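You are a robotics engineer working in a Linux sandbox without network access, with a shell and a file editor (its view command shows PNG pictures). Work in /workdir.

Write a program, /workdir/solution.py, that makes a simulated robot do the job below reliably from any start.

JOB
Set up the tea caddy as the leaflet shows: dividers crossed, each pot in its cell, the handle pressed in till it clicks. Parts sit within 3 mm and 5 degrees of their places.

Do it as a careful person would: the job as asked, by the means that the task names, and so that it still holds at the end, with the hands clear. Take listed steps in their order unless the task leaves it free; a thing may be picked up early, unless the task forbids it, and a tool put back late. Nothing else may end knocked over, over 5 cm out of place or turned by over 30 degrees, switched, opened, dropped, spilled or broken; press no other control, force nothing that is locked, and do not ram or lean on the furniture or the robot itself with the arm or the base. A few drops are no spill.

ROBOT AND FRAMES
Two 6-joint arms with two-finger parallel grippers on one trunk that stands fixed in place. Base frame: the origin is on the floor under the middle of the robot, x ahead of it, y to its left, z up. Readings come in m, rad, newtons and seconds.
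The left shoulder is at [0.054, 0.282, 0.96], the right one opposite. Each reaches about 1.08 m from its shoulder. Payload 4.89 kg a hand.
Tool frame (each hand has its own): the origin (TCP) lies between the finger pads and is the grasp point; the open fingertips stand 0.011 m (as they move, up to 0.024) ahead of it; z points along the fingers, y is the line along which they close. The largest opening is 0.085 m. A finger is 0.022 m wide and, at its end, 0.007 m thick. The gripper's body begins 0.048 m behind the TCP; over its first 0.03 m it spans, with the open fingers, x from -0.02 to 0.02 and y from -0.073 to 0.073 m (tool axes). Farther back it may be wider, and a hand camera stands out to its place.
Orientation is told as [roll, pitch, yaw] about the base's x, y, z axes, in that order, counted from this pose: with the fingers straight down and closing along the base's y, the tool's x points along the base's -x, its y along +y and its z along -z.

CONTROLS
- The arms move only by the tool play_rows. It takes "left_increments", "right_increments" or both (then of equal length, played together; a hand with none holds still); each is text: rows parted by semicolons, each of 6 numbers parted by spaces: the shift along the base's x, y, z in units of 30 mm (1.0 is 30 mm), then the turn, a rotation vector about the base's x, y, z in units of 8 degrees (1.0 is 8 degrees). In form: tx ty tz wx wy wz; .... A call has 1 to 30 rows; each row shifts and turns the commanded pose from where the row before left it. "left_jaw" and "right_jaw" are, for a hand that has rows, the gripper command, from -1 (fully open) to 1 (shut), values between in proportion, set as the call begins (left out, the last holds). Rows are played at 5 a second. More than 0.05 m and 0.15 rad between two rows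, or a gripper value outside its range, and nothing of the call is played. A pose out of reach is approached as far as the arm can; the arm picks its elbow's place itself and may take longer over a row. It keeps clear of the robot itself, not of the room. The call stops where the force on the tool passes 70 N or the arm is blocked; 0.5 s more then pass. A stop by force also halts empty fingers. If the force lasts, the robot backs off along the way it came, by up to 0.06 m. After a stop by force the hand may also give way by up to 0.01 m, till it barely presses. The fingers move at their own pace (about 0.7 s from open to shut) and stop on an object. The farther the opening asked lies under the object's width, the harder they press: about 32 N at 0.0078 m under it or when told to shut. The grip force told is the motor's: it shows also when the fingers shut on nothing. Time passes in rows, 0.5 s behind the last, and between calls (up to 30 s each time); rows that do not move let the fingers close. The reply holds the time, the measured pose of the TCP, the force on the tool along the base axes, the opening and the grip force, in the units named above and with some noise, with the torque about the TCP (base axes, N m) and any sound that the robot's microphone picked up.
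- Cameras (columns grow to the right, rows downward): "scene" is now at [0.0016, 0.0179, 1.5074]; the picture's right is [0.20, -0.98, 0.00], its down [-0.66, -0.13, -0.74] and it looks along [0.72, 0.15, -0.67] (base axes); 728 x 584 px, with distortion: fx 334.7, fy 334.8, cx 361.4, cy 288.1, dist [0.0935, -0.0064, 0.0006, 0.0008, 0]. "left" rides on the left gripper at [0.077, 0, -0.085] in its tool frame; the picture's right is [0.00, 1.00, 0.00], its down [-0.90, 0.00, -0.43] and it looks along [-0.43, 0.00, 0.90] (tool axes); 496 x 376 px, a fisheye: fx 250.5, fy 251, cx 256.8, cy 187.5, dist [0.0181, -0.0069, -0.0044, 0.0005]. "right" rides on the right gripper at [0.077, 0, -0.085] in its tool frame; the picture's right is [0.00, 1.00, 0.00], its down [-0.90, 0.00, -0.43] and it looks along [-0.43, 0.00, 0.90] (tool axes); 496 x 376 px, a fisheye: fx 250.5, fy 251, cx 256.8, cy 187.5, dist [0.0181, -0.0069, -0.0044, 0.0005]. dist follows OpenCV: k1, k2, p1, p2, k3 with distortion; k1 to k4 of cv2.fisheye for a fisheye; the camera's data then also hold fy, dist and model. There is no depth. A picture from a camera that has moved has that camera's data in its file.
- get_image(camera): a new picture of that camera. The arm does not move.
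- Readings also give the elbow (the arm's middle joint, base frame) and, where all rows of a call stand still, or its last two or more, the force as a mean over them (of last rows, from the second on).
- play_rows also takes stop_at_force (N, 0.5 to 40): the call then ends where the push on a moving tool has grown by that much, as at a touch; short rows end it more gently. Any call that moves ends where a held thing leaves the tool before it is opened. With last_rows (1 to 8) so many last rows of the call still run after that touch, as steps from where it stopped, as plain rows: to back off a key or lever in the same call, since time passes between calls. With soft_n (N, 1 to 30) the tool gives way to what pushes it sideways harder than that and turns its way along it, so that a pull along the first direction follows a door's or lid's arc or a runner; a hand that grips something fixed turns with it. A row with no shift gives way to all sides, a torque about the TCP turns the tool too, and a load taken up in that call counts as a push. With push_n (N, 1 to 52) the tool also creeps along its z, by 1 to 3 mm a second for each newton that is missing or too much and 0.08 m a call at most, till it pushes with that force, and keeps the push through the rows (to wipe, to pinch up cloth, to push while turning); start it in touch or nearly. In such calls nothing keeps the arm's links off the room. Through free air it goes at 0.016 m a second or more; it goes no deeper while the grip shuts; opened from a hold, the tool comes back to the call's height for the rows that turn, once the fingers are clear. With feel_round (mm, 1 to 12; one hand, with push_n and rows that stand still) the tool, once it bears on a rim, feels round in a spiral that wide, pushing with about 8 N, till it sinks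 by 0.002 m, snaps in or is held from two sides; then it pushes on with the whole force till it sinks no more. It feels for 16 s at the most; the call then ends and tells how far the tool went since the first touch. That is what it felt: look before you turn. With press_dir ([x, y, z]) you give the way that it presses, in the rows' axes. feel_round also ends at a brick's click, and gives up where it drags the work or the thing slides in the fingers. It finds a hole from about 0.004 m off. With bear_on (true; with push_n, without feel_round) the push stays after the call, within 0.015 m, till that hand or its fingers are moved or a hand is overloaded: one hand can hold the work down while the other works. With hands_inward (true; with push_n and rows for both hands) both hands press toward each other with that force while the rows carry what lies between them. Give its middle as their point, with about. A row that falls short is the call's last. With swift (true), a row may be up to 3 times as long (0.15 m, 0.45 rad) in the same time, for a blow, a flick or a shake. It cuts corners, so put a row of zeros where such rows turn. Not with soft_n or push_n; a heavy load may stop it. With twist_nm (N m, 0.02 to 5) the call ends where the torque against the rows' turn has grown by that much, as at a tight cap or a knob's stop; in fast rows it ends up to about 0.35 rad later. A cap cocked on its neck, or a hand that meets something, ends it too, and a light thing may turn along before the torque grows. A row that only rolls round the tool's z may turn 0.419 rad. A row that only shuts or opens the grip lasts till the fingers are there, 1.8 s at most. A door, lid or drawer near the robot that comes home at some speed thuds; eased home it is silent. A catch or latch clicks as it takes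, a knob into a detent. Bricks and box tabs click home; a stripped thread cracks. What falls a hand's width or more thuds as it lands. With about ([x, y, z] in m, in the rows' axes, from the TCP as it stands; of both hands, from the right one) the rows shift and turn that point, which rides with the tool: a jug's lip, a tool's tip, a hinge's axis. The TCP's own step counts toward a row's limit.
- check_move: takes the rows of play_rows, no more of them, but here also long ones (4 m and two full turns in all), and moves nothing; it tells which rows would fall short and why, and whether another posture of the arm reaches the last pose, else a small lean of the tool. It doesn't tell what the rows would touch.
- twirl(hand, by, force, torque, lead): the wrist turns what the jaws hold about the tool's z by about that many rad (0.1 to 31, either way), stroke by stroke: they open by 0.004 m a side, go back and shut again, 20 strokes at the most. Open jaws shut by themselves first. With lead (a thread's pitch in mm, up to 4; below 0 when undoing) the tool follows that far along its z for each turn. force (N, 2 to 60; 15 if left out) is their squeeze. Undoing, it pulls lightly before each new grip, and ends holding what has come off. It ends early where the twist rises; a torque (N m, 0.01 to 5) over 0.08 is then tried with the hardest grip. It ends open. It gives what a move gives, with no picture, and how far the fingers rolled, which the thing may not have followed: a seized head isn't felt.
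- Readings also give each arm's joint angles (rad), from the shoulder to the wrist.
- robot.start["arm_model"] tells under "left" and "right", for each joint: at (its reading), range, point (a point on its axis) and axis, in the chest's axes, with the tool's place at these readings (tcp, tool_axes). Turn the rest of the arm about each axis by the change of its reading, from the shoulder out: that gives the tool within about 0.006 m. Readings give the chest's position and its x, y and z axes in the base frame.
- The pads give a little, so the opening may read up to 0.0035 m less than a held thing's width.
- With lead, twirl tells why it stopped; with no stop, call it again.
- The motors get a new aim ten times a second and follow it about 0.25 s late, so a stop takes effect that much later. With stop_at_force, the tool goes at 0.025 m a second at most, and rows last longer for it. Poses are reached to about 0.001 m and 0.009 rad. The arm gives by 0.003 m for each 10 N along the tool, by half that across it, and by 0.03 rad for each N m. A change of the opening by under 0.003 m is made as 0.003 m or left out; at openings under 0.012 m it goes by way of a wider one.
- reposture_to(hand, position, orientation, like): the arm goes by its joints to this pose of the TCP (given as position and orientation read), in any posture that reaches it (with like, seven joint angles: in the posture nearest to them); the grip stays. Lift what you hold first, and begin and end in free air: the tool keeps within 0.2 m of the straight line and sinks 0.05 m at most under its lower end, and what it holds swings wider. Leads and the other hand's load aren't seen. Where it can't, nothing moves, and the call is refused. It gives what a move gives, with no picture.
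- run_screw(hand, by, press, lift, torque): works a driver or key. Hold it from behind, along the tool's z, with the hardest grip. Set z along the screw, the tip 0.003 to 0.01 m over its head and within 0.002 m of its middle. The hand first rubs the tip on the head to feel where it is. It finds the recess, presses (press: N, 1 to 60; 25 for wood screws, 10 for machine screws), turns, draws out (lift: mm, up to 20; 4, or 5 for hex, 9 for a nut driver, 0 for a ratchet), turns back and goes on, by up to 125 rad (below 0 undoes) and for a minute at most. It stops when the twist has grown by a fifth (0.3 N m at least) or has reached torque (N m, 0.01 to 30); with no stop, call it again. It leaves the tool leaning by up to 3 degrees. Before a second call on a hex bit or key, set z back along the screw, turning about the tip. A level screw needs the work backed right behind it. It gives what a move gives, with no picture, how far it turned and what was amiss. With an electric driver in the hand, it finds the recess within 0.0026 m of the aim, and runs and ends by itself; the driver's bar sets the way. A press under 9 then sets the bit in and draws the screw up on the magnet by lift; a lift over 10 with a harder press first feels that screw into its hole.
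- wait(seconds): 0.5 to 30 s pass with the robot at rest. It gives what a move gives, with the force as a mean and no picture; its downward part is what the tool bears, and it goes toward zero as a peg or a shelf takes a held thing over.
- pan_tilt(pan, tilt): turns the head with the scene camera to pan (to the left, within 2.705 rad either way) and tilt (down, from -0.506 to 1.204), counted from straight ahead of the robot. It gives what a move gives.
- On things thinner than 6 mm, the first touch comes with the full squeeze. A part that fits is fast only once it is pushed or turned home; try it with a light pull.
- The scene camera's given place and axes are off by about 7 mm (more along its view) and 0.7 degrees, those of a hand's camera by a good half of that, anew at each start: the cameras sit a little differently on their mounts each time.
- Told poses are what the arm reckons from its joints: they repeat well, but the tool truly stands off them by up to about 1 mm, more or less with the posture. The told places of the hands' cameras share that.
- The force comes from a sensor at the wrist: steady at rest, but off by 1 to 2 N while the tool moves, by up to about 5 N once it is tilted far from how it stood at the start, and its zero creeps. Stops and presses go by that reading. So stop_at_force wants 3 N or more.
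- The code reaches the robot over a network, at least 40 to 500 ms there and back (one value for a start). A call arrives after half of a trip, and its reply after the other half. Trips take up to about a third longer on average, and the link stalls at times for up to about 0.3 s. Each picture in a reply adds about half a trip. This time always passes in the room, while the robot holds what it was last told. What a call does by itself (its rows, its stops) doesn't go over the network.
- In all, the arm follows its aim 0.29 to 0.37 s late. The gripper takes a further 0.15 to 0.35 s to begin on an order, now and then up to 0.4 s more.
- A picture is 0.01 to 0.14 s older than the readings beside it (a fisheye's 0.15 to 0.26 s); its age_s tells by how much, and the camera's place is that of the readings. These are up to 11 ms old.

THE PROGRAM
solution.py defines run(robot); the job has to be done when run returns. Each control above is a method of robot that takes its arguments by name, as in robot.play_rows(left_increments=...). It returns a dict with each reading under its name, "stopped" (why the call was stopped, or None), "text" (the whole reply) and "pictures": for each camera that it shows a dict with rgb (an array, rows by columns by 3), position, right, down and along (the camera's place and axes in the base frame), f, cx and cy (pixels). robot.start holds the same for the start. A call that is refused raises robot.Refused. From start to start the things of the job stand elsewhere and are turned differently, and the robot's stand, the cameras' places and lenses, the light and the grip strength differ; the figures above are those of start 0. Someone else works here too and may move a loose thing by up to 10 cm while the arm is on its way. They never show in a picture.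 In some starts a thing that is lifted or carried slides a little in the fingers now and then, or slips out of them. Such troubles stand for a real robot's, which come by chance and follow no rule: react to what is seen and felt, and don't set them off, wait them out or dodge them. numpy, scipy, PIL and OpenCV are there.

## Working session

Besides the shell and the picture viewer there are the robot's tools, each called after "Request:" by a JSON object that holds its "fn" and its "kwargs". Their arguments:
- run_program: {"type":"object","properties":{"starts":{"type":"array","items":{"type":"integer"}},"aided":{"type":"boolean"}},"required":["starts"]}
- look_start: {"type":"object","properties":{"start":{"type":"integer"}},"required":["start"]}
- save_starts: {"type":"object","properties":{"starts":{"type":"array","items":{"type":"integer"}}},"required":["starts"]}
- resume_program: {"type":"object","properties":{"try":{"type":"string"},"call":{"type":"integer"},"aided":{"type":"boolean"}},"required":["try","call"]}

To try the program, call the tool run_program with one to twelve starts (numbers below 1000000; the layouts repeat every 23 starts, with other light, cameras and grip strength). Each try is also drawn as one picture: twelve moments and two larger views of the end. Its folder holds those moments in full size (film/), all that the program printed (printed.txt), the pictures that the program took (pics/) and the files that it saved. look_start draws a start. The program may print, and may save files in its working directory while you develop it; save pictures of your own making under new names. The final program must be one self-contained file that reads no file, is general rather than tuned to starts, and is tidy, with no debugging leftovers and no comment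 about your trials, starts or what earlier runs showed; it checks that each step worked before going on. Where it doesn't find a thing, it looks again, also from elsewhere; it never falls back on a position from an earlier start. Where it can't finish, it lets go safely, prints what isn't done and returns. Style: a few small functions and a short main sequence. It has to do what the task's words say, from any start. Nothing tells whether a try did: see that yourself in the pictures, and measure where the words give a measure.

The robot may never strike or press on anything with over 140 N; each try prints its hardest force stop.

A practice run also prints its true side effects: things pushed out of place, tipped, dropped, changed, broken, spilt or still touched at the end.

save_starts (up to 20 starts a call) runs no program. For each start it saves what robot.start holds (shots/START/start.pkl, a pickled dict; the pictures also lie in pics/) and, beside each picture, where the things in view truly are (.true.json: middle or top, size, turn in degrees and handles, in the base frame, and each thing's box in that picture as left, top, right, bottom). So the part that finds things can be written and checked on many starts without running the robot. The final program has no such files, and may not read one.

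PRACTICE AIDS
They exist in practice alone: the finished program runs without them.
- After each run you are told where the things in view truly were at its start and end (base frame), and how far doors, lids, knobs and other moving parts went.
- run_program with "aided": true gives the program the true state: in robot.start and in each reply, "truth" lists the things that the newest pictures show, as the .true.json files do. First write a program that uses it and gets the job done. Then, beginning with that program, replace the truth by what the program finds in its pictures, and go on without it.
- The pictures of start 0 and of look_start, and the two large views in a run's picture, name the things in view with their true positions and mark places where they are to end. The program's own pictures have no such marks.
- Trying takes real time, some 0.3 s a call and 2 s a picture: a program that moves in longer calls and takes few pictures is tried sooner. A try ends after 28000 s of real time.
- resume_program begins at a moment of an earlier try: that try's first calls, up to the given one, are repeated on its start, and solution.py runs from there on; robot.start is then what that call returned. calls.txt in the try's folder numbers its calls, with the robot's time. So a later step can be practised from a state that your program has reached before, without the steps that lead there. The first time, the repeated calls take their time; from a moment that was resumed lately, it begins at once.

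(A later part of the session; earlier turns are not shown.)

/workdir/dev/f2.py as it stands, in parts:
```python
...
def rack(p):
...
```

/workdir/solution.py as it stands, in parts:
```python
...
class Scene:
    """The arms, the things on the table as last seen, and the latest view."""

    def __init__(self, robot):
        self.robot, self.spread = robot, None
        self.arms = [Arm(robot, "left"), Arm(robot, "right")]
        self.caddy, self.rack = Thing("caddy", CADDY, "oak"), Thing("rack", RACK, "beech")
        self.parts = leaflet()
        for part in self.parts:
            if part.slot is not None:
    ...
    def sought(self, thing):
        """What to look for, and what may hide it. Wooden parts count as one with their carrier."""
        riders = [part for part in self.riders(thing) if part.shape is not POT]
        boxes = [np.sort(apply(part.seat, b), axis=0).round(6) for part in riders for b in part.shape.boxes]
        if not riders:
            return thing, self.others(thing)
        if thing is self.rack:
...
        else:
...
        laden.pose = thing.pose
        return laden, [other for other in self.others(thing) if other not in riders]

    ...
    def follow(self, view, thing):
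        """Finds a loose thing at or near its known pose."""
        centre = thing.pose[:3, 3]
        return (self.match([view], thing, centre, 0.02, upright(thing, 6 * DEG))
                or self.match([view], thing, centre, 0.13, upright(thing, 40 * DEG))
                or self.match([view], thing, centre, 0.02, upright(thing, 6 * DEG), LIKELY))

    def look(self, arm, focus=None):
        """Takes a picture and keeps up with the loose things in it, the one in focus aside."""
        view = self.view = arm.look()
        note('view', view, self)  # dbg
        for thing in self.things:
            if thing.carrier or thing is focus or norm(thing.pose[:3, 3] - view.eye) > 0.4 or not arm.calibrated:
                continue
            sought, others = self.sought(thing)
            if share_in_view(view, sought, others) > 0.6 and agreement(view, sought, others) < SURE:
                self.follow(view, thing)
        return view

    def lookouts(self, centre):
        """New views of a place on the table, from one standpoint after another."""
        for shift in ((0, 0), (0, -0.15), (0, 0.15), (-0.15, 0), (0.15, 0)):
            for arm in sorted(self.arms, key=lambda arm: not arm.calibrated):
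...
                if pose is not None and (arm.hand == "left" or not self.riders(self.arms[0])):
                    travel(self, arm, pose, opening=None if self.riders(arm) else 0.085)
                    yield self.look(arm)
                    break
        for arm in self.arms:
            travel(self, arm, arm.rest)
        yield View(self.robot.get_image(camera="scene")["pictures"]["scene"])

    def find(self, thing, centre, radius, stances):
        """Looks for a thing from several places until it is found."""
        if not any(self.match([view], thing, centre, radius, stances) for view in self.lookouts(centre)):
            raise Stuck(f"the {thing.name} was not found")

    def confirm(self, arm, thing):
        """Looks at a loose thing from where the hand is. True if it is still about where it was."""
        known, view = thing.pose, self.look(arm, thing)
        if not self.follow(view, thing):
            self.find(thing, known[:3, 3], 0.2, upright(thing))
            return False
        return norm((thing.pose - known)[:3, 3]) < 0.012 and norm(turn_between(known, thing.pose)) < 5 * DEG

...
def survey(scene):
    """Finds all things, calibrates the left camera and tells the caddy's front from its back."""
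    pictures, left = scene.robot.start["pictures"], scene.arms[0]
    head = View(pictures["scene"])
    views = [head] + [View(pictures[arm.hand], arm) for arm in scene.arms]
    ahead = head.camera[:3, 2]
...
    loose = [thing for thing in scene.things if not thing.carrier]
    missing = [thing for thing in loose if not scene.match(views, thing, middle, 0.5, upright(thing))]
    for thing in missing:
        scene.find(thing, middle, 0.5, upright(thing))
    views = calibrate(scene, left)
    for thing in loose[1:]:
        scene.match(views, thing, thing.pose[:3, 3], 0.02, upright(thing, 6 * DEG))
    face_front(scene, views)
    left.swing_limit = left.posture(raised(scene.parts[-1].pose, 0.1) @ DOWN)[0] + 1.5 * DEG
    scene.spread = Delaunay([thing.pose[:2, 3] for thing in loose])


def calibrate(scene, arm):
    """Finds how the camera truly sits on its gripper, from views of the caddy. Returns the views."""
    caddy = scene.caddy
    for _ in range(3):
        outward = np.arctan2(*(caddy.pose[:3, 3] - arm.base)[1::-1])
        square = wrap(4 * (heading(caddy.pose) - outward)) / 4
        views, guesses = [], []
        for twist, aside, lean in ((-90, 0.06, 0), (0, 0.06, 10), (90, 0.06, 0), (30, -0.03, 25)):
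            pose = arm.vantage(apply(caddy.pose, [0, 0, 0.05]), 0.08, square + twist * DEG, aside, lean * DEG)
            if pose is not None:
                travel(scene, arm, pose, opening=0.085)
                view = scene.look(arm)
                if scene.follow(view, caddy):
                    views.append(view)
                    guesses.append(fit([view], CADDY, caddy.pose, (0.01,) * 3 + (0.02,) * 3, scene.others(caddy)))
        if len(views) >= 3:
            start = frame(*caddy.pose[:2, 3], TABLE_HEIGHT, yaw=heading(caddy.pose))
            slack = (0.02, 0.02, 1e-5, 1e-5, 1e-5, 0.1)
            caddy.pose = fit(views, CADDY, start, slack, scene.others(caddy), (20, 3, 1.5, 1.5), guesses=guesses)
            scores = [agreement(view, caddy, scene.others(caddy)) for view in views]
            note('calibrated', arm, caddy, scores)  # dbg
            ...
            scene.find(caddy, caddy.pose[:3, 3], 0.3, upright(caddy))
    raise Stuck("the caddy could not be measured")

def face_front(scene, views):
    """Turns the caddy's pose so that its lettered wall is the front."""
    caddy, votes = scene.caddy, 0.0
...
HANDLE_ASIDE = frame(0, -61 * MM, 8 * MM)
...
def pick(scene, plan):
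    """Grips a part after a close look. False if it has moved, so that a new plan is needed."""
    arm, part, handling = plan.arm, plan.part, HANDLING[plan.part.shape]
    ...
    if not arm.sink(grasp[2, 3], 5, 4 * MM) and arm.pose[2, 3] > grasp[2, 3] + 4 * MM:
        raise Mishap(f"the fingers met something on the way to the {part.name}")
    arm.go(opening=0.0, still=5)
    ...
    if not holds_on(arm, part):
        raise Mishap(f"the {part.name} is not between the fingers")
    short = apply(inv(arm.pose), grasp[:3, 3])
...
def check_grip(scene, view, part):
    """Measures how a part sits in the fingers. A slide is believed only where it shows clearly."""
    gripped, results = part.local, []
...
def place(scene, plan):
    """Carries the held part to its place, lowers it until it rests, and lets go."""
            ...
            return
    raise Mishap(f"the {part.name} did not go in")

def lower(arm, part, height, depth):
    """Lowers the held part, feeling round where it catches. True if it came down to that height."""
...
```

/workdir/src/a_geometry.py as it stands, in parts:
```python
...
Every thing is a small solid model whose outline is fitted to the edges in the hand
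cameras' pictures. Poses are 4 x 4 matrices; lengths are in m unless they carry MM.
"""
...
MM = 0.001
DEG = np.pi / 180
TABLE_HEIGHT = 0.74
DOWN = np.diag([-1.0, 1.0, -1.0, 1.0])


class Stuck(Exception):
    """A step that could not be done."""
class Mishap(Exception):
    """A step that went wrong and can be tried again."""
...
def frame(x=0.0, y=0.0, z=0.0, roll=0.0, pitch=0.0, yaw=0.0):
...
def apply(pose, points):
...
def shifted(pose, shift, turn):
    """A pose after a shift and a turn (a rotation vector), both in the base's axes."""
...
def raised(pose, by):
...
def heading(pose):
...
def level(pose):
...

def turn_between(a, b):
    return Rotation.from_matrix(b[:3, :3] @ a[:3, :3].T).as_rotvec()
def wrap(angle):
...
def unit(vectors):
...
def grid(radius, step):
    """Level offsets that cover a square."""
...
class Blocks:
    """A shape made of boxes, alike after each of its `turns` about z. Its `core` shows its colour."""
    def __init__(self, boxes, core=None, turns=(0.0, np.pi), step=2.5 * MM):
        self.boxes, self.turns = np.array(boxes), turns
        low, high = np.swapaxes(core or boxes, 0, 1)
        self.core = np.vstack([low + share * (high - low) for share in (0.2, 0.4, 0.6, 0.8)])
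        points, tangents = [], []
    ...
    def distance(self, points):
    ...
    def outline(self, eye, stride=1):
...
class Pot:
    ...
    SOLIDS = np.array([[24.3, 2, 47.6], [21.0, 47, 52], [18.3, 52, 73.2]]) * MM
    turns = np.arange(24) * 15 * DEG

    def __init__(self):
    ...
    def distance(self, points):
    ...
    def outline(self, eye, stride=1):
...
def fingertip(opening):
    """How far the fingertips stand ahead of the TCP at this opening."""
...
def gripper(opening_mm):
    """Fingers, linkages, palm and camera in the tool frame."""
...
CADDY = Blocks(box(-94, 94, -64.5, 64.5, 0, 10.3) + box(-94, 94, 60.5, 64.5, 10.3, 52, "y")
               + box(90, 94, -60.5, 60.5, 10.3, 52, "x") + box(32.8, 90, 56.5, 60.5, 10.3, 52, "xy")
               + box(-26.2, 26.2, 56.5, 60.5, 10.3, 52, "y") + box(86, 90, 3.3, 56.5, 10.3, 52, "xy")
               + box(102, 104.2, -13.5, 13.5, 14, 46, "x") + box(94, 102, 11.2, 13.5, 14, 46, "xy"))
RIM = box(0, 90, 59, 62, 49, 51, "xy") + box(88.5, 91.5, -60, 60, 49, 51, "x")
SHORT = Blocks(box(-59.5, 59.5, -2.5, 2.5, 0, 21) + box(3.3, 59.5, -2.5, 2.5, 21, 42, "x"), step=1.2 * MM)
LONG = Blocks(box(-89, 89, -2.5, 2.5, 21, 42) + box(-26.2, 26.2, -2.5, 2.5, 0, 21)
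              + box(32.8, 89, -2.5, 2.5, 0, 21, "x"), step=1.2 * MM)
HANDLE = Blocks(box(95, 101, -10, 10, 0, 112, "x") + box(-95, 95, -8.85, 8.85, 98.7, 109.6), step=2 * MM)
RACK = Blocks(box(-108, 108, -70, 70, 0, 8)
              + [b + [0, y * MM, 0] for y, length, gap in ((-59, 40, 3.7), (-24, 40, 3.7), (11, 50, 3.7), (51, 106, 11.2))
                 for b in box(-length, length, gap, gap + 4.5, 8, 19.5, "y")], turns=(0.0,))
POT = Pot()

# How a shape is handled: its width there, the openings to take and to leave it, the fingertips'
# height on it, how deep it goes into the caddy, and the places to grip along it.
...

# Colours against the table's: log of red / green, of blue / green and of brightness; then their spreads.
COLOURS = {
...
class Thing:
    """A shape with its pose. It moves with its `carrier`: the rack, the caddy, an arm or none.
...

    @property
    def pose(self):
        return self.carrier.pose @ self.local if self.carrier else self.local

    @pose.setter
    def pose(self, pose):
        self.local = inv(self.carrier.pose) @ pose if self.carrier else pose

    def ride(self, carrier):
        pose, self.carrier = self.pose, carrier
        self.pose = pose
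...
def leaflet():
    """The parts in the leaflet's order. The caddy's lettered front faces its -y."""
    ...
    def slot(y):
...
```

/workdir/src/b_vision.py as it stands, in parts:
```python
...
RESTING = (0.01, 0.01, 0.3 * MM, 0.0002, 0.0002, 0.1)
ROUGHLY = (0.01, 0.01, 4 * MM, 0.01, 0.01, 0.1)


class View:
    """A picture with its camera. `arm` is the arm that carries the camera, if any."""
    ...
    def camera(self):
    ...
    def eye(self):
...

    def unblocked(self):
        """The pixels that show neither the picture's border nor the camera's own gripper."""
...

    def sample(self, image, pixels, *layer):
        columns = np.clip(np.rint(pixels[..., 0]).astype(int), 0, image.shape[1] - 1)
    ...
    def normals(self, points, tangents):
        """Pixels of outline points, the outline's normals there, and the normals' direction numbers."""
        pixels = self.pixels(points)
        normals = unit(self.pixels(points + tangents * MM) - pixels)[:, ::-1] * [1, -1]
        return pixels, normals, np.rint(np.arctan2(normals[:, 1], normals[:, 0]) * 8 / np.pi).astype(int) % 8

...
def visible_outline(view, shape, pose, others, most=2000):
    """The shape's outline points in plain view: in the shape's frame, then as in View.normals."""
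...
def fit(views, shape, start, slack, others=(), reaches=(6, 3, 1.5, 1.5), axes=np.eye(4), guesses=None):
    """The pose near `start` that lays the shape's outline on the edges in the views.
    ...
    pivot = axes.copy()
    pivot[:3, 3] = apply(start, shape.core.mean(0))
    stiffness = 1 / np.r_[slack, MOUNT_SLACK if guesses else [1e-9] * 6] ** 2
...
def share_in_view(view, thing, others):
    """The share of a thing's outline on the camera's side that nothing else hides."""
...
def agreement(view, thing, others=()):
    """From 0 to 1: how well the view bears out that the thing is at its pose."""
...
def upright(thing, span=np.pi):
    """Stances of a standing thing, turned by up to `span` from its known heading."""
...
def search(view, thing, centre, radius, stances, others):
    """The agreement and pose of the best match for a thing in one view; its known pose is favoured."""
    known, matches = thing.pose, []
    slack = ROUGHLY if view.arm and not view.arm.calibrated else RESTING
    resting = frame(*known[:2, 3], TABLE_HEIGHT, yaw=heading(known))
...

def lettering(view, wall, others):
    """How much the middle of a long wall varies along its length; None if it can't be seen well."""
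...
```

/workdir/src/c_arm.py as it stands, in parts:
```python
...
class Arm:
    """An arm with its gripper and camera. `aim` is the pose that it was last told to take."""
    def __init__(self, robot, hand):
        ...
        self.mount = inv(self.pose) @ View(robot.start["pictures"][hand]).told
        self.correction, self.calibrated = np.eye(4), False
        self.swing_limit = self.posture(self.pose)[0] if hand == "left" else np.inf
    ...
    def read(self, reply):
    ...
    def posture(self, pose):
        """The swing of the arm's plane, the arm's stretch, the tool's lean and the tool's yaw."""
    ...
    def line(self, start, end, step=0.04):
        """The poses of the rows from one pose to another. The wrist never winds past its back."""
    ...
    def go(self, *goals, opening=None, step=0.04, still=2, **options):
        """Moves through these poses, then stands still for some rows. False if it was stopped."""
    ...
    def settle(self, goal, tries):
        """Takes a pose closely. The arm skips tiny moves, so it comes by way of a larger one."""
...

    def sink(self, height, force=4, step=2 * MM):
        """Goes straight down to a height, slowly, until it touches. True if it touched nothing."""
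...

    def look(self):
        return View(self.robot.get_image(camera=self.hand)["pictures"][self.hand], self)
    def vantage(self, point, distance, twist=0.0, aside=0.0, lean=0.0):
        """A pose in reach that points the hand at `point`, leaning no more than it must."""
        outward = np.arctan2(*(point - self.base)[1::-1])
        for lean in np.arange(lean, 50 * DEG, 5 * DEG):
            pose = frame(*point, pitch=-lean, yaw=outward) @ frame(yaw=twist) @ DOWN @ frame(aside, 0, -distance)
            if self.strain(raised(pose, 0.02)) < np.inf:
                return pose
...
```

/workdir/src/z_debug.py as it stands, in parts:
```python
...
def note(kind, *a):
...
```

```bash
cd /workdir; cp -r src src_016; python - <<'E'
def sub(f, a, b, n=1):
    s=open(f).read(); assert s.count(a)>=1, (f,a); open(f,'w').write(s.replace(a,b) if n==0 else s.replace(a,b,n))
def between(f,a,b,new):
    s=open(f).read(); i=s.index(a); j=s.index(b,i) if b else len(s); open(f,'w').write(s[:i]+new+s[j:])
A,B,C,D,E_,F,Z=['src/'+x for x in 'a_geometry.py b_vision.py c_arm.py d_scene.py e_plan.py f_job.py z_debug.py'.split()]
sub(A,"DOWN = np.diag([-1.0, 1.0, -1.0, 1.0])\n","UP, DOWN = np.array([0.0, 0.0, 1.0]), np.diag([-1.0, 1.0, -1.0, 1.0])\n")
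sub(A,'''def turn_between(a, b):''','''def tilt(pose):
    return np.arccos(np.clip(pose[2, 2], -1, 1))


def turn_between(a, b):''')
sub(A,'''        self.boxes, self.turns = np.array(boxes), turns
''','''        self.boxes, self.turns = np.array(boxes), turns
        self.middle = (self.boxes.min((0, 1)) + self.boxes.max((0, 1))) / 2
''')
sub(A,"    turns = np.arange(24) * 15 * DEG\n","    turns, middle = np.arange(24) * 15 * DEG, 37 * MM * UP\n")
between(A,"# How a shape is handled","# Colours against",'''# How a standing shape is gripped from above: its width there, the opening to take it, the
# fingertips' height on it, how deep it goes into the caddy, and the places to grip along it.
Handling = collections.namedtuple("Handling", "width opening tips depth places")
HANDLING = {shape: Handling(*np.array(sizes) * MM, np.array(places) * MM) for shape, sizes, places in (
    (SHORT, (5, 18, 18, 42), (0, 20, -20)),
    (LONG, (5, 18, 18, 42), (0, 55, -55)),
    (HANDLE, (18, 36, 88, 28.5), (0, 30, -30)),
    (POT, (37.4, 58, 58, 42), (0,)))}

# How a fallen shape can be pinched, the surest way first: the axis along which the fingers close,
# the width there, the places in x (either side) and z, and how far the fingertips go past them (mm).
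PINCHES = {
    SHORT: (("y", 5, (20, 48), (10, 32), (12, 4)), ("z", 42, (16, 44), (21,), (2, -1))),
    LONG: (("y", 5, (0, 50, 77), (10, 32), (12, 4)), ("z", 42, (0, 48, 72), (21,), (2, -1))),
    HANDLE: (("y", 18, (0, 45, 75), (104,), (14, 4)), ("z", 11, (0, 40, 70), (104,), (8, 3)),
             ("x", 6, (98,), (20, 55, 80), (8, 3))),
    POT: (("y", 49.4, (0,), (14, 32), (14, 5)), ("y", 37.4, (0,), (66,), (12, 5)), ("z", 73.6, (0,), (37,), (8, -8))),
}

''')
sub(A,'''    def ride(self, carrier):''','''    @property
    def middle(self):
        return apply(self.pose, self.shape.middle)

    @property
    def stands(self):
        """Whether it stands upright on the table."""
        return tilt(self.pose) < 3 * DEG and abs(self.pose[2, 3] - TABLE_HEIGHT) < 5 * MM

    def ride(self, carrier):''')

# ---- vision
sub(B,"ROUGHLY = (0.01, 0.01, 4 * MM, 0.01, 0.01, 0.1)\n","ROUGHLY = (0.01, 0.01, 4 * MM, 0.01, 0.01, 0.1)\nLOOSELY = (0.01, 0.01, 0.01, 0.1, 0.1, 0.1)\n")
between(B,"    def unblocked(self):","    def sample(",'''    def covered(self, boxes, pose):
        """The pixels that boxes at a pose take up."""
        mask = np.zeros(self.rgb.shape[:2], np.uint8)
        for low, high in boxes:
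            corners = np.array(list(itertools.product(*np.linspace(low, high, 3).T)))
            cv2.fillConvexPoly(mask, cv2.convexHull(self.pixels(apply(pose, corners)).astype(np.int32)), 1)
        return mask > 0

    def unblocked(self):
        """The pixels that show neither the picture's border nor the camera's own gripper."""
        free = np.zeros(self.rgb.shape[:2], np.uint8)
        free[2:-2, 2:-2] = 1
        if self.arm:
            rows, columns = np.indices(free.shape)
            free[np.hypot(columns - self.picture["cx"], rows - self.picture["cy"]) > 1.04 * self.picture["f"]] = 0
            free[self.covered([b for b in gripper(round(self.opening / MM)).boxes if b[1, 0] < 0.06], self.tool)] = 0
        return cv2.erode(free, np.ones((5, 5), np.uint8)) > 0

''')
sub(B,'''        normals = unit(self.pixels(points + tangents * MM) - pixels)[:, ::-1] * [1, -1]
        return pixels, normals, np.rint(np.arctan2(normals[:, 1], normals[:, 0]) * 8 / np.pi).astype(int) % 8''','''        normals = unit(self.pixels(points + tangents * MM) - pixels)[..., ::-1] * [1, -1]
        return pixels, normals, np.rint(np.arctan2(normals[..., 1], normals[..., 0]) * 8 / np.pi).astype(int) % 8''')
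sub(B,"apply(start, shape.core.mean(0))","apply(start, shape.middle)")
sub(B,'''def lettering(view, wall, others):''','''def clues(view, thing, others):
    """A view's edges, spread out, and its likeness to a thing's colour; dimmed where others explain them."""
    known, likeness = np.zeros(view.edges.shape, np.uint8), view.likeness(thing.colour)
    for other in others:
        _, pixels, _, directions = visible_outline(view, other.shape, other.pose, [o for o in others if o is not other])
        for turn in (-1, 0, 1):
            known[(*np.rint(pixels).astype(int).T[::-1], (directions + turn) % 8)] = 1
        if other.colour == thing.colour:
            likeness[view.covered(other.shape.boxes, other.pose)] *= 0.5
    edges = view.edges * (1 - np.float32(0.7) * cv2.dilate(known, np.ones((4, 4), np.uint8)))
    edges = sum(cv2.dilate(edges, np.ones((size, size), np.uint8)) for size in (1, 3, 7, 13)) / 4
    edges[~view.free], likeness[~view.free] = 0.3, 0.4
    return edges, likeness


@functools.cache
def outlines(shape):
    """Many bearings, and for each the shape's outline from there: points about its middle, and tangents."""
    bearings = unit(np.random.default_rng(0).normal(size=(400, 3)))
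    seen = [np.array(shape.outline(shape.middle + 0.3 * bearing)) for bearing in bearings]
    seen = np.array([outline[:, np.linspace(0, outline.shape[1] - 1, 56).astype(int)] for outline in seen])
    seen[:, 0] -= shape.middle
    return bearings, seen


def rate(view, edges, likeness, shape, turns, middles):
    """A quick stand-in for the agreement, for many poses at once."""
    bearings, seen = outlines(shape)
    turning, middles = turns.as_matrix().swapaxes(1, 2), middles[:, None]
    seen = seen[(turns.inv().apply(view.eye - middles[:, 0]) @ bearings.T).argmax(1)] @ turning[:, None]
    pixels, _, directions = view.normals(seen[:, 0] + middles, seen[:, 1])
    colours = view.sample(likeness, view.pixels((shape.core - shape.middle) @ turning + middles))
    sunk = np.clip((TABLE_HEIGHT - (seen[:, 0] + middles)[..., 2].min(1)) / 0.01, 0, 1)
    return view.sample(edges, pixels, directions).mean(1) * np.minimum(colours.mean(1) / 0.7, 1) * (1 - sunk ** 2)


def scatter(random, shape, centre, radius, count):
    """Random turns and middles of a shape around `centre`. Most of them lie or stand on the table."""
    rolls = random.choice([0, 90, 90, 90], count) * DEG
    askew = random.normal(size=(count, 3)) * random.choice([0.02, 0.2, 1.2], (count, 1))
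    turns = Rotation.from_euler("xz", np.c_[rolls, random.uniform(0, 2 * np.pi, count)]) * Rotation.from_rotvec(askew)
    lowest = (turns.as_matrix()[:, 2] @ (shape.points[::10] - shape.middle).T).min(1)
    heights = TABLE_HEIGHT - lowest + random.choice([0, 0, 0, 10, 10, 30, 52, 70], count) * MM
    return turns, np.c_[centre[:2] + random.uniform(-radius, radius, (count, 2)), heights]


def tumbled(views, thing, centre, radius, others):
    """The likeliest rough poses of a thing that lies in any way around `centre`. Random guesses climb."""
    random, shape = np.random.default_rng(1), thing.shape
    evidence = [(view, *clues(view, thing, others)) for view in views]

    def rating(turns, middles):
        return np.hstack([sum(rate(*clue, shape, turns[i:i + 2000], middles[i:i + 2000]) for clue in evidence)
                          for i in range(0, len(turns), 2000)])

    turns, middles = scatter(random, shape, centre, radius, 60000)
    scores = rating(turns, middles)
    for count, rounds in ((2500, 8), (800, 20), (250, 40), (80, 80)):
        best = np.argsort(-scores)[:count]
        turns, middles, scores = turns[best], middles[best], scores[best]
        for _ in range(rounds):
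            steps = random.normal(size=(2, count, 3)) * 0.1 ** random.random((2, count, 1))
            tried = turns * Rotation.from_rotvec(0.3 * steps[0] * (1 if shape is POT else [2, 0.5, 0.5]))
            moved = middles + 0.01 * steps[1]
            new = rating(tried, moved)
            better = new > scores
            turns[better], middles[better], scores[better] = tried[better], moved[better], new[better]
    poses = [shifted(np.eye(4), middles[i], turns[i].as_rotvec()) @ frame(*-shape.middle) for i in np.argsort(-scores)]
    return distinct(poses, lambda pose: np.r_[apply(pose, shape.middle), 0.03 * abs(pose[:3, 2])], 6 * MM)[:6]


def distinct(items, place_of, apart):
    """The items whose places lie apart from those of the items before them."""
    kept = []
    for item in items:
        if all(norm(place_of(item) - place_of(other)) > apart for other in kept):
            kept.append(item)
    return kept


def best_fit(views, thing, guesses, others, slack=LOOSELY):
    """The agreement and pose of the best fit from these guesses, each also tried upside down."""
    known, matches = thing.pose, []
    flip = frame(*thing.shape.middle, roll=np.pi) @ frame(*-thing.shape.middle)
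    for guess, side in itertools.product(guesses, (np.eye(4), flip)):
        thing.pose = fit(views, thing.shape, guess @ side, slack, others)
        scores = sorted(agreement(view, thing, others) for view in views)
        matches.append((np.mean(scores[len(views) // 3:]), thing.pose))
    thing.pose = known
    return max(matches, key=cost_of)


def lettering(view, wall, others):''')

# ---- arm
between(C,"    def sink(self","    def look(self):",'''    def probe(self, *shifts, force=4, step=2 * MM):
        """Shifts the hand slowly, by one shift after another, until it touches something."""
        goals = [frame(*shift) @ self.aim for shift in np.cumsum(shifts, axis=0)]
        self.go(*goals, step=step, still=1, stop_at_force=force)

    def sink(self, height, **manner):
        self.probe((height - self.pose[2, 3]) * UP, **manner)

    @property
    def holds_on(self):
        return abs(self.opening - self.held_width) < 3 * MM

''')
sub(C,"self.correction, self.calibrated = np.eye(4), False","self.correction, self.calibrated, self.held_width = np.eye(4), False, np.inf")
between(C,"        for lean in np.arange(lean","            if self.strain(raised",'''        for lean, inward in itertools.product(np.arange(lean, 50 * DEG, 5 * DEG), (0, 0.04, 0.08, 0.12)):
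            pose = frame(*point, pitch=-lean, yaw=outward) @ frame(yaw=twist) @ DOWN @ frame(aside, 0, -distance)
            pose[1, 3] -= inward * self.side
''')
E
cat > src/d_scene.py <<'E'


# ---------------------------------------------------------------- knowing where things are

SURE, LIKELY = 0.5, 0.36
LYING = (0.01, 0.01, 0.2 * MM, 0.003, 0.003, 0.1)


class Scene:
    """The arms, the things on the table as last seen, and the latest view."""

    def __init__(self, robot):
        self.robot, self.spread, self.view = robot, None, None
        self.left, self.right = self.arms = Arm(robot, "left"), Arm(robot, "right")
        self.caddy, self.rack = Thing("caddy", CADDY, "oak"), Thing("rack", RACK, "beech")
        self.parts = leaflet()
        for part in self.parts:
            if part.slot is not None:
                part.carrier, part.seat, part.local = self.rack, part.slot, part.slot
        self.things = [self.caddy, self.rack] + self.parts

    def others(self, thing):
        return [other for other in self.things if other is not thing]

    def riders(self, carrier):
        return [part for part in self.parts if part.carrier is carrier]

    def partner(self, arm):
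        return self.right if arm is self.left else self.left

    def sought(self, thing):
        """What to look for, and what may hide it. Wooden parts count as one with their carrier."""
        riders = [part for part in self.riders(thing) if part.shape is not POT]
        boxes = [np.sort(apply(part.seat, b), axis=0).round(6) for part in riders for b in part.shape.boxes]
        if not riders:
            return thing, self.others(thing)
        if thing is self.rack:
            laden = Thing(thing.name, Blocks([*boxes, RACK.boxes[0]], boxes, RACK.turns, 3 * MM), riders[0].colour)
        else:
            laden = Thing(thing.name, Blocks([*CADDY.boxes, *boxes], RIM), thing.colour)
        laden.pose = thing.pose
        return laden, [other for other in self.others(thing) if other not in riders]

    def match(self, views, thing, centre, radius, span=np.pi, least=SURE):
        """Takes over a standing thing's pose from the view that shows it best. False if none does."""
        sought, others = self.sought(thing)
        centre, stances = np.array([*centre[:2], TABLE_HEIGHT]), upright(thing, span)
        score, pose = max((search(view, sought, centre, radius, stances, others) for view in views), key=cost_of)
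        note('match', views, thing, score, pose, radius)  # dbg
        if score > least:
            thing.pose = pose
        return score > least

    def follow(self, view, thing):
        """Finds a loose thing at or near its known pose."""
        if thing in self.parts and not thing.stands:
            score, pose = best_fit([view], thing, [thing.pose], self.others(thing), LYING)
            note('match', [view], thing, score, pose, 0)  # dbg
            thing.pose = pose if score > LIKELY else thing.pose
            return score > LIKELY
        return any(self.match([view], thing, thing.middle, *manner)
                   for manner in ((0.02, 6 * DEG), (0.13, 40 * DEG), (0.02, 6 * DEG, LIKELY)))

    def look(self, arm, focus=None):
        """Takes a picture and keeps up with the loose things in it, the one in focus aside."""
        view = self.view = arm.look()
        note('view', view, self)  # dbg
        for thing in self.things:
            if thing.carrier or thing is focus or norm(thing.middle - view.eye) > 0.4 or not arm.calibrated:
                continue
            sought, others = self.sought(thing)
            if share_in_view(view, sought, others) > 0.6 and agreement(view, sought, others) < SURE:
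                self.follow(view, thing)
        return view

    def around(self, arm, point, distance, turn=0.0):
        """New views of a point from several sides."""
        for twist, lean, aside in ((-90, 0, 0.06), (0, 10, 0.06), (90, 0, 0.06), (30, 25, -0.03)):
            pose = arm.vantage(point, distance, turn + twist * DEG, aside, lean * DEG)
            if pose is not None:
                travel(self, arm, pose, opening=0.085)
                yield self.look(arm)

    def lookouts(self, centre):
        """New views of a place on the table, from one standpoint after another."""
        arm = next((arm for arm in self.arms if self.riders(arm)), self.left)
        for shift in ((0, 0), (0, -0.15), (0, 0.15), (-0.15, 0), (0.15, 0)):
            pose = arm.vantage(np.array([*(centre[:2] + shift), TABLE_HEIGHT]), 0.22, aside=0.03)
            if pose is not None:
                travel(self, arm, pose, opening=None if self.riders(arm) else 0.085)
                yield self.look(arm)
        travel(self, arm, arm.rest)
        yield View(self.robot.get_image(camera="scene")["pictures"]["scene"])

    def find(self, thing, centre, radius):
        """Looks for a standing thing from several places until it is found."""
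        if not any(self.match([view], thing, centre, radius) for view in self.lookouts(centre)):
            raise Stuck(f"the {thing.name} was not found")

    def find_lost(self, part):
        """Looks for a part that may lie in any way: where it was lost, then farther off."""
        others, last = self.others(part), part.pose
        part.carrier, part.local = None, NOWHERE
        for shift in ((0, 0), (0, -0.22), (-0.18, 0), (0.18, 0), (0, 0.22), (0, -0.44), (0, 0)):
            centre = np.array([*(last[:2, 3] + shift), TABLE_HEIGHT])
            views = list(self.around(self.left, centre, 0.2))
            if len(views) < 2:
                continue
            guesses = tumbled(views, part, centre, 0.2, others)
            if part.seat is not None:
                guesses.append(self.rack.pose @ part.seat)
            score, pose = best_fit(views, part, guesses + [self.caddy.pose @ part.home], others)
            note('tumbled', views, part, score, pose, centre)  # dbg
            if score > LIKELY:
                part.pose, part.lost = pose, False
                return
        raise Stuck(f"the {part.name} was not found")

    def confirm(self, arm, thing):
        """Looks at a loose thing from where the hand is. True if it is still about where it was."""
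        known, view = thing.pose, self.look(arm, thing)
        if self.follow(view, thing):
            return norm((thing.pose - known)[:3, 3]) < 0.012 and norm(turn_between(known, thing.pose)) < 5 * DEG
        if thing in self.parts:
            raise Mishap(f"the {thing.name} is not where it was")
        self.find(thing, thing.middle, 0.2)
        return False

    def refine(self, part, slack, axes):
        """Fits a part that rides on something to the latest view. Returns the agreement."""
        part.pose = fit([self.view], part.shape, part.pose, slack, self.others(part), axes=axes)
        score = agreement(self.view, part, self.others(part))
        note('refine', self.view, part, score)  # dbg
        return score


def survey(scene):
    """Finds all things, calibrates the left camera and tells the caddy's front from its back."""
    pictures, left = scene.robot.start["pictures"], scene.left
    head = View(pictures["scene"])
    views = [head] + [View(pictures[arm.hand], arm) for arm in scene.arms]
    ahead = head.camera[:3, 2]
    middle = head.eye + ahead * (TABLE_HEIGHT - head.eye[2]) / ahead[2]
    loose = [thing for thing in scene.things if not thing.carrier]
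    for thing in [thing for thing in loose if not scene.match(views, thing, middle, 0.5)]:
        scene.find(thing, middle, 0.5)
    views = calibrate(scene, left)
    for thing in loose[1:]:
        scene.match(views, thing, thing.middle, 0.02, 6 * DEG)
    face_front(scene, views)
    left.swing_limit = left.posture(raised(scene.parts[-1].pose, 0.1) @ DOWN)[0] + 1.5 * DEG
    scene.spread = Delaunay([thing.middle[:2] for thing in loose])


def calibrate(scene, arm):
    """Finds how the camera truly sits on its gripper, from views of the caddy. Returns the views."""
    caddy = scene.caddy
    for _ in range(3):
        square = wrap(4 * (heading(caddy.pose) - np.arctan2(*(caddy.middle - arm.base)[1::-1]))) / 4
        views, guesses = [], []
        for view in scene.around(arm, apply(caddy.pose, 0.05 * UP), 0.08, square):
            if scene.follow(view, caddy):
                views.append(view)
                guesses.append(caddy.pose)
        if len(views) < 3:
            scene.find(caddy, caddy.middle, 0.3)
            continue
        whole, others = scene.sought(caddy)
        start, slack = frame(*caddy.middle[:2], TABLE_HEIGHT, yaw=heading(caddy.pose)), (0.02, 0.02, *[1e-5] * 3, 0.1)
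        whole.pose = caddy.pose = fit(views, whole.shape, start, slack, others, (20, 3, 1.5, 1.5), guesses=guesses)
        scores = [agreement(view, whole, others) for view in views]
        note('calibrated', arm, caddy, scores)  # dbg
        if np.mean(scores) > SURE and min(scores) > LIKELY:
            arm.calibrated = True
            return views
        arm.correction = np.eye(4)
    raise Stuck("the caddy could not be measured")


def face_front(scene, views):
    """Turns the caddy's pose so that its lettered wall is the front."""
    caddy, votes = scene.caddy, 0.0
    for view, (turn, sign) in itertools.product(views, ((0.0, 1), (np.pi, -1))):
        marks = lettering(view, caddy.pose @ frame(yaw=turn), scene.others(caddy))
        note('lettering', turn, marks, heading(caddy.pose))  # dbg
        if marks is not None:
            votes += sign * np.log(marks / 0.055)
    if votes < 0:
        caddy.pose = caddy.pose @ frame(yaw=np.pi)
E
cat > src/e_plan.py <<'E'


# ---------------------------------------------------------------- travelling

def skyline(things):
    """For each centimetre of the table, the height that clears everything near it."""
    heights = np.full((256, 256), TABLE_HEIGHT + 0.072)
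    for thing in things:
        np.maximum.at(heights, tuple(np.rint(thing.points[:, :2].T / 0.01).astype(int) % 256), thing.points[:, 2])
    return ndimage.maximum_filter(heights, 7, mode="wrap") + 0.014


def headroom(heights, body, pose):
    """How far a pose must be raised for these points of the hand to pass over everything."""
    points = apply(pose, body)
    return max(0.0, (heights[tuple(np.rint(points[:, :2].T / 0.01).astype(int) % 256)] - points[:, 2]).max())


def hand_points(opening, shape=None, pose=None):
    points = gripper(round(opening / MM)).points[::3]
    return points if shape is None else np.vstack([points, apply(pose, shape.points[::5])])


def travel(scene, arm, goal, opening=None, alone=True):
    """Lifts the hand, takes it over everything in its way, and ends at a safe height over `goal`."""
    other, load = scene.partner(arm), scene.riders(arm)
    if alone and norm((other.aim - other.rest)[:3, 3]) > 0.02:
        travel(scene, other, other.rest, alone=False)
    heights = skyline([thing for thing in scene.things if thing.carrier not in scene.arms])
    body = hand_points(opening or arm.opening, *[item for part in load for item in (part.shape, part.local)])
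    for _ in range(3):
        lift = headroom(heights, body, arm.aim)
        if lift > 0.02 and opening:
            arm.go(raised(arm.aim, lift), step=0.025, still=0)
            lift = 0.0
        start, end = raised(arm.aim, lift), raised(goal, headroom(heights, body, goal))
        rise = [raised(arm.aim, by) for by in (0.004, 0.014, 0.034) if by < lift] + [start] * (2 if lift > 0.01 else 0)
        poses = arm.line(start, end)
        lifts = ndimage.maximum_filter1d([headroom(heights, body, pose) for pose in poses], 3)
        over = [raised(pose, by) for pose, by in zip(poses[:-1], lifts)]
        arrived = arm.go(*rise, *over, end, opening=opening, step=0.048)
        if load and not arm.holds_on:
            raise Mishap(f"the {load[0].name} slipped out")
        if arrived:
            return
    raise Mishap(f"the {arm.hand} arm did not get through")


# ---------------------------------------------------------------- planning

MEETING_POINT = np.array([0.72, 0.02, TABLE_HEIGHT + 0.1])
RELEASE = 10 * MM

# `tool` is the tool's pose in the part's frame. The fingers tip a divider in its slot by `rock`
# where the hand needs the room. A target is a place on a carrier or, with none, on the table.
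Grip = collections.namedtuple("Grip", "cost tool width opening rock", defaults=[np.eye(4)])
Target = collections.namedtuple("Target", "carrier place")


def pose_of(target):
    return target.carrier.pose @ target.place if target.carrier else target.place


def hand_at(tool, opening):
    hand = Thing("hand", gripper(round(opening / MM)), None)
    hand.pose = tool
    return hand


def clearance(scene, part, tool, opening):
    """The least gap between the gripper and anything but the part."""
    hand = hand_at(tool, opening)
    points = apply(tool, hand.shape.points)
    points = points[points[:, 2] < TABLE_HEIGHT + 0.135]
    gaps = [0.02, *(points[:, 2] - TABLE_HEIGHT)]
    for other in scene.others(part):
        if len(points) and min(gaps) > 0 and norm(other.middle - tool[:3, 3]) < 0.3:
            gaps.append(other.distance(points).min())
            if gaps[-1] < 0.02:
                gaps.append(hand.distance(other.points).min())
    return min(gaps)


def holds(shape):
    """The grips by which a standing shape is set in its place, leaning more or less along the pads."""
    handling = HANDLING[shape]
    for lean, along in itertools.product(np.array([0, 10, 20, 30, 40, 45, -15, -30, -45]) * DEG, handling.places):
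        tips = frame(along, 0, handling.tips + 0.011 * abs(np.sin(lean)), pitch=-lean)
        yield Grip(8 * abs(along), tips @ DOWN @ frame(z=-fingertip(handling.width)), handling.width, handling.opening)


@functools.cache
def pinches(shape):
    """Grips from all sides of a shape."""
    grips, closing = [], {"x": frame(yaw=np.pi / 2), "y": np.eye(4), "z": frame(roll=np.pi / 2)}
    for rank, (axis, width, xs, zs, depths) in enumerate(PINCHES[shape]):
        shut, width = gripper(round(width) + 2), width * MM
        turns = shape.turns[::2] if shape is POT and axis == "y" else (0.0, np.pi)
        for x, z, depth, angle in itertools.product({*xs, *np.negative(xs)}, zs, depths, np.arange(24) * 15 * DEG):
            tool = frame(x * MM, 0, z * MM) @ closing[axis] @ frame(pitch=angle) @ frame(z=depth * MM - fingertip(width))
            cost = 0.15 * rank + 0.4 * (depth < depths[0]) + 0.003 * abs(x)
            for turn in turns:
                turned = frame(yaw=turn) @ tool if len(turns) > 2 else tool @ frame(yaw=turn)
                if shut.distance(apply(inv(turned), shape.points[::4])).min() > 0:
                    grips.append(Grip(cost, turned, width, min(width + 0.016, 0.085)))
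    return sorted(grips, key=cost_of)


def best_turn(scene, arm, part, pose, tool, opening, heights):
    """The cost and turn of the best of a symmetric part's like poses, for a hand that holds it so."""
    best = (np.inf, None)
    body = hand_points(opening, part.shape, inv(tool))
    turns = [(arm.strain(pose @ frame(yaw=turn) @ tool), frame(yaw=turn)) for turn in part.shape.turns]
    for strain, turn in sorted(turns, key=cost_of):
        if strain >= best[0]:
            break
        hand = pose @ turn @ tool
        cost = max(strain, arm.strain(raised(hand, headroom(heights, body, hand))))
        if cost < best[0]:
            gap = clearance(scene, part, hand, opening)
            best = min(best, (cost + max(0, 0.8 - gap / 0.012) if gap > MM else np.inf, turn), key=cost_of)
    return best


def best_grip(scene, arm, part, target):
    """The least awkward grip by which an arm takes a part straight to a target, or None."""
    best, heights, end = Grip(np.inf, None, 0, 0), skyline(scene.others(part)), pose_of(target)
    rolls = (0, -6 * DEG, 6 * DEG) if part.carrier is scene.rack and part.shape is not HANDLE else (0,)
    for grip, roll in itertools.product(holds(part.shape), rolls):
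        rock, cost = frame(z=6 * MM, roll=roll) @ frame(z=-6 * MM), grip.cost + abs(roll)
        start = part.pose @ rock
        least = [min(arm.strain(pose @ frame(yaw=turn) @ grip.tool) for turn in part.shape.turns) for pose in (start, end)]
        if cost + sum(least) < best.cost:
            take, turn = best_turn(scene, arm, part, start, grip.tool, grip.opening, heights)
            cost += take + best_turn(scene, arm, part, end, grip.tool, grip.width + RELEASE, heights)[0]
            if cost < best.cost:
                best = grip._replace(cost=cost, tool=turn @ grip.tool, rock=rock)
    return best if best.cost < np.inf else None


def setters(scene, part):
    """The arms that may set a part in place. The left one, whose camera is calibrated, comes first."""
    return scene.arms if part.shape is POT else [scene.left]


def stopovers(scene, part):
    """Targets where a part can wait: free slots or, for a pot, roomy spots between the things."""
    if part.shape is not POT:
        slots = [HANDLE_ASIDE, part.slot] if part.shape is HANDLE else [part.slot, scene.parts[0].slot]
        taken = [rider.local[1, 3] for rider in scene.riders(scene.rack)]
        return [Target(scene.rack, slot) for slot in slots if all(abs(slot[1, 3] - y) > 0.02 for y in taken)]
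    ground = np.array([*scene.caddy.middle[:2], TABLE_HEIGHT]) + grid(0.4, 0.02)
    ground = ground[scene.spread.find_simplex(ground[:, :2]) >= 0]
    room = np.min([other.distance(ground + 0.015 * UP) for other in scene.others(part)], axis=0)
    costs = norm(ground - MEETING_POINT, axis=1) / 5 - np.minimum(room, 0.08)
    spots = [frame(*ground[i]) for i in np.argsort(costs) if room[i] > 0.035]
    return [Target(None, spot) for spot in distinct(spots, lambda spot: spot[:3, 3], 0.05)[:6]]


def meeting(scene, shape, grips):
    """The pose in which both hands can hold a shape by their grips (a dict by arm), or None."""
    left, right = (grips[arm].tool for arm in scene.arms)
    if not -0.2 < left[:3, 2] @ right[:3, 2] < 0.4 or norm((left - right)[:3, 3]) < 0.035:
        return None
    up, across = -unit(left[:3, 2] + right[:3, 2]), unit(right[:3, 2] - left[:3, 2])
    pose = np.eye(4)
    pose[:3, :3] = np.cross(across, up), across, up
    pose[:3, 3] = MEETING_POINT - apply(pose, (left + right)[:3, 3] / 2)
    heights = skyline([thing for thing in scene.things if thing.carrier not in scene.arms])
    pose = raised(pose, headroom(heights, np.vstack([shape.points[::5], apply(left, hand_points(0.04)),
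                                                     apply(right, hand_points(0.04))]), pose))
    for arm, back in itertools.product(scene.arms, (0.1, 0.0, 0.03)):
        mine, other = grips[arm], grips[scene.partner(arm)]
        hand = hand_at(mine.tool @ frame(z=-back), mine.opening + RELEASE)
        if arm.strain(pose @ hand.pose) == np.inf:
            return None
        if back < 0.1 and hand.distance(hand_at(other.tool, other.opening).points).min() < 8 * MM:
            return None
    return pose


def passes(scene, part, arm, grip, finals):
    """The steps that take a part from this grip to one of `finals` by way of the other hand, or None."""
    other = scene.partner(arm)
    for final in finals[other]:
        if meeting(scene, part.shape, {arm: grip, other: final}) is not None:
            return [(other, final)]
    for helping in pinches(part.shape):
        if helping.cost < 0.4 and meeting(scene, part.shape, {arm: grip, other: helping}) is not None:
            for final in finals[arm]:
                if meeting(scene, part.shape, {arm: final, other: helping}) is not None:
                    return [(other, helping), (arm, final)]
    return None


def approach(tool):
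    """The steepest way up along the pads of a tool."""
    return unit(UP - tool[2, 1] * tool[:3, 1])


def plan_rescue(scene, part, targets):
    """Steps that pinch a fallen part and pass it from hand to hand until it is held rightly, or None."""
    finals, heights = {arm: [] for arm in scene.arms}, skyline(scene.others(part))
    for arm, grip in itertools.product(setters(scene, part), sorted(holds(part.shape), key=cost_of)[:5]):
        if any(best_turn(scene, arm, part, pose_of(target), grip.tool, grip.width + RELEASE, heights)[0] < np.inf
               for target in targets):
            finals[arm] += [grip._replace(tool=frame(yaw=turn) @ grip.tool) for turn in part.shape.turns]
    options = [(grip.cost + arm.strain(part.pose @ grip.tool) + (not arm.calibrated), arm, grip)
               for arm in scene.arms for grip in pinches(part.shape)]
    for cost, arm, grip in sorted(options, key=cost_of):
        tool = part.pose @ grip.tool
        if cost < np.inf and arm.strain(raised(tool, 0.09)) < np.inf and has_room(scene, part, tool, grip.opening):
            steps = passes(scene, part, arm, grip, finals)
            if steps:
                return [(arm, grip), *steps]
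    return None


def has_room(scene, part, tool, opening):
    """Whether the open hand can come down to this pose."""
    return all(clearance(scene, part, frame(*back * approach(tool)) @ tool, opening) > 0.5 * MM for back in (0, 0.025))


def plan(scene, part, target):
    """The steps, each an arm and its grip, that take a part to a target or to a stopover."""
    targets = [target] + stopovers(scene, part)
    for goal, arm in itertools.product(targets[:1 if part.carrier else None], setters(scene, part)):
        grip = best_grip(scene, arm, part, goal)
        if grip:
            return [(arm, grip)]
    steps = plan_rescue(scene, part, targets)
    if not steps:
        raise Stuck(f"no way was found to move the {part.name}")
    return steps
E
cat > src/f_job.py <<'E'


# ---------------------------------------------------------------- handling the parts

IN_RACK = (4 * MM, 1.5 * MM, 0.05 * MM, 0.01, 0.0002, 0.02)
IN_CADDY = (2 * MM, 2 * MM, 0.3 * MM, 0.002, 0.002, 0.02)
AS_GRIPPED = (0.02 * MM, 0.5 * MM, 0.02 * MM, 0.004, 0.0003, 0.006)
AS_SHIFTED = (2 * MM, 0.5 * MM, 2 * MM, 0.004, 0.0003, 0.006)
AS_TWISTED = (4 * MM, 0.5 * MM, 4 * MM, 0.004, 0.05, 0.006)
CAUGHT = 16 * MM


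def pick(scene, part, arm, grip):
    """Grips a part after a close look. False if it has moved, so that a new plan is needed."""
    if not arm.calibrated:
        calibrate(scene, arm)
    travel(scene, arm, part.pose @ grip.rock @ grip.tool, opening=grip.opening)
    if not scene.confirm(arm, part.carrier or part):
        return False
    if part.carrier:
        part.local = frame(*part.local[:2, 3], part.seat[2, 3], yaw=heading(part.local))
        if scene.refine(part, IN_RACK, part.pose) < LIKELY:
            raise Mishap(f"the {part.name} is not where it was")
    goal = (level(part.pose) if tilt(part.pose) < 3 * DEG else part.pose) @ grip.rock @ grip.tool
    if not has_room(scene, part, goal, grip.opening):
        return False
    way = 0.025 * approach(goal)
    rise = headroom(skyline(scene.things), hand_points(grip.opening), frame(*way) @ goal) * UP
    arm.settle(frame(*way + rise) @ goal, 2)
    arm.probe(-rise, -way, force=5, step=4 * MM)
    shut_on(part, arm, grip, goal)
    return True


def shut_on(part, arm, grip, goal):
    """Shuts the fingers, which should stand at `goal`, and checks that they hold the part."""
    if norm((arm.pose - goal)[:3, 3]) > 5 * MM:
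        raise Mishap(f"the fingers met something on the way to the {part.name}")
    arm.go(opening=0.0, still=5)
    note('gripped', arm, part)  # dbg
    if abs(arm.opening - grip.width) > 3.5 * MM:
        raise Mishap(f"the {part.name} is not between the fingers")
    short = apply(inv(arm.pose), goal[:3, 3])
    part.carrier, part.local, arm.held_width = arm, frame(short[0], 0, short[2]) @ inv(grip.tool), arm.opening


def hand_over(scene, part, given, taker, grip):
    """Passes a part from the hand that holds it by the grip `given` to the other hand."""
    giver = part.carrier
    pose = meeting(scene, part.shape, {giver: given, taker: grip})
    if pose is None:
        raise Mishap(f"there is no room to pass the {part.name} on")
    travel(scene, giver, pose @ inv(part.local))
    if giver.calibrated:
        scene.look(giver)
        check_grip(scene, part)
    travel(scene, taker, part.pose @ grip.tool @ frame(z=-0.1), opening=grip.opening + RELEASE, alone=False)
    taker.settle(part.pose @ grip.tool @ frame(z=-0.045), 1)
    if taker.calibrated:
        scene.look(taker)
        check_grip(scene, part)
    goal = part.pose @ grip.tool
    taker.settle(goal @ frame(z=-0.04), 1)
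    taker.probe(0.04 * goal[:3, 2], force=5, step=4 * MM)
    shut_on(part, taker, grip, goal)
    giver.go(opening=given.opening + RELEASE, still=4)
    giver.go(giver.aim @ frame(z=-0.1), step=0.015)


def check_grip(scene, part):
    """Measures how a part sits in the fingers. A slide is believed only where it shows clearly."""
    gripped, results, thin = part.pose, [], part.shape in (SHORT, LONG)
    kinds = ((AS_GRIPPED, 0.0), (AS_SHIFTED, 0.1 if thin else 0.0), (AS_TWISTED, 0.15 if thin else 0.06))
    for slide, (slack, doubt) in itertools.product(np.arange(4) * 4 * MM, kinds):
        part.pose = raised(gripped, -slide)
        results.append((scene.refine(part, slack, part.carrier.pose) - doubt - 0.05 * (slide > 0), part.local))
    part.local = max(results, key=cost_of)[1]
    note('held', part, results)  # dbg


def put(scene, part, targets):
    """Carries the held part to the first target in reach, lowers it until it rests, and lets go."""
    arm = part.carrier
    for _ in range(4):
        target = reachable(scene, part, targets)
        depth = HANDLING[part.shape].depth if target.carrier is scene.caddy else 0.0
        if depth and part.shape is not POT and misplacement(part, target, across=True) < 2 * MM:
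            break
        travel(scene, arm, pose_of(target) @ inv(part.local))
        if arm.calibrated and not take_aim(scene, part, target, depth):
            continue
        goal = pose_of(target) @ inv(part.local)
        arm.settle(raised(goal, depth + 0.018), 4 if depth and part.shape is not POT else 2)
        if lower(arm, part, goal[2, 3], depth):
            return let_go(scene, part, target)
    raise Mishap(f"the {part.name} did not go in")
E
```

```text
(no output)
```

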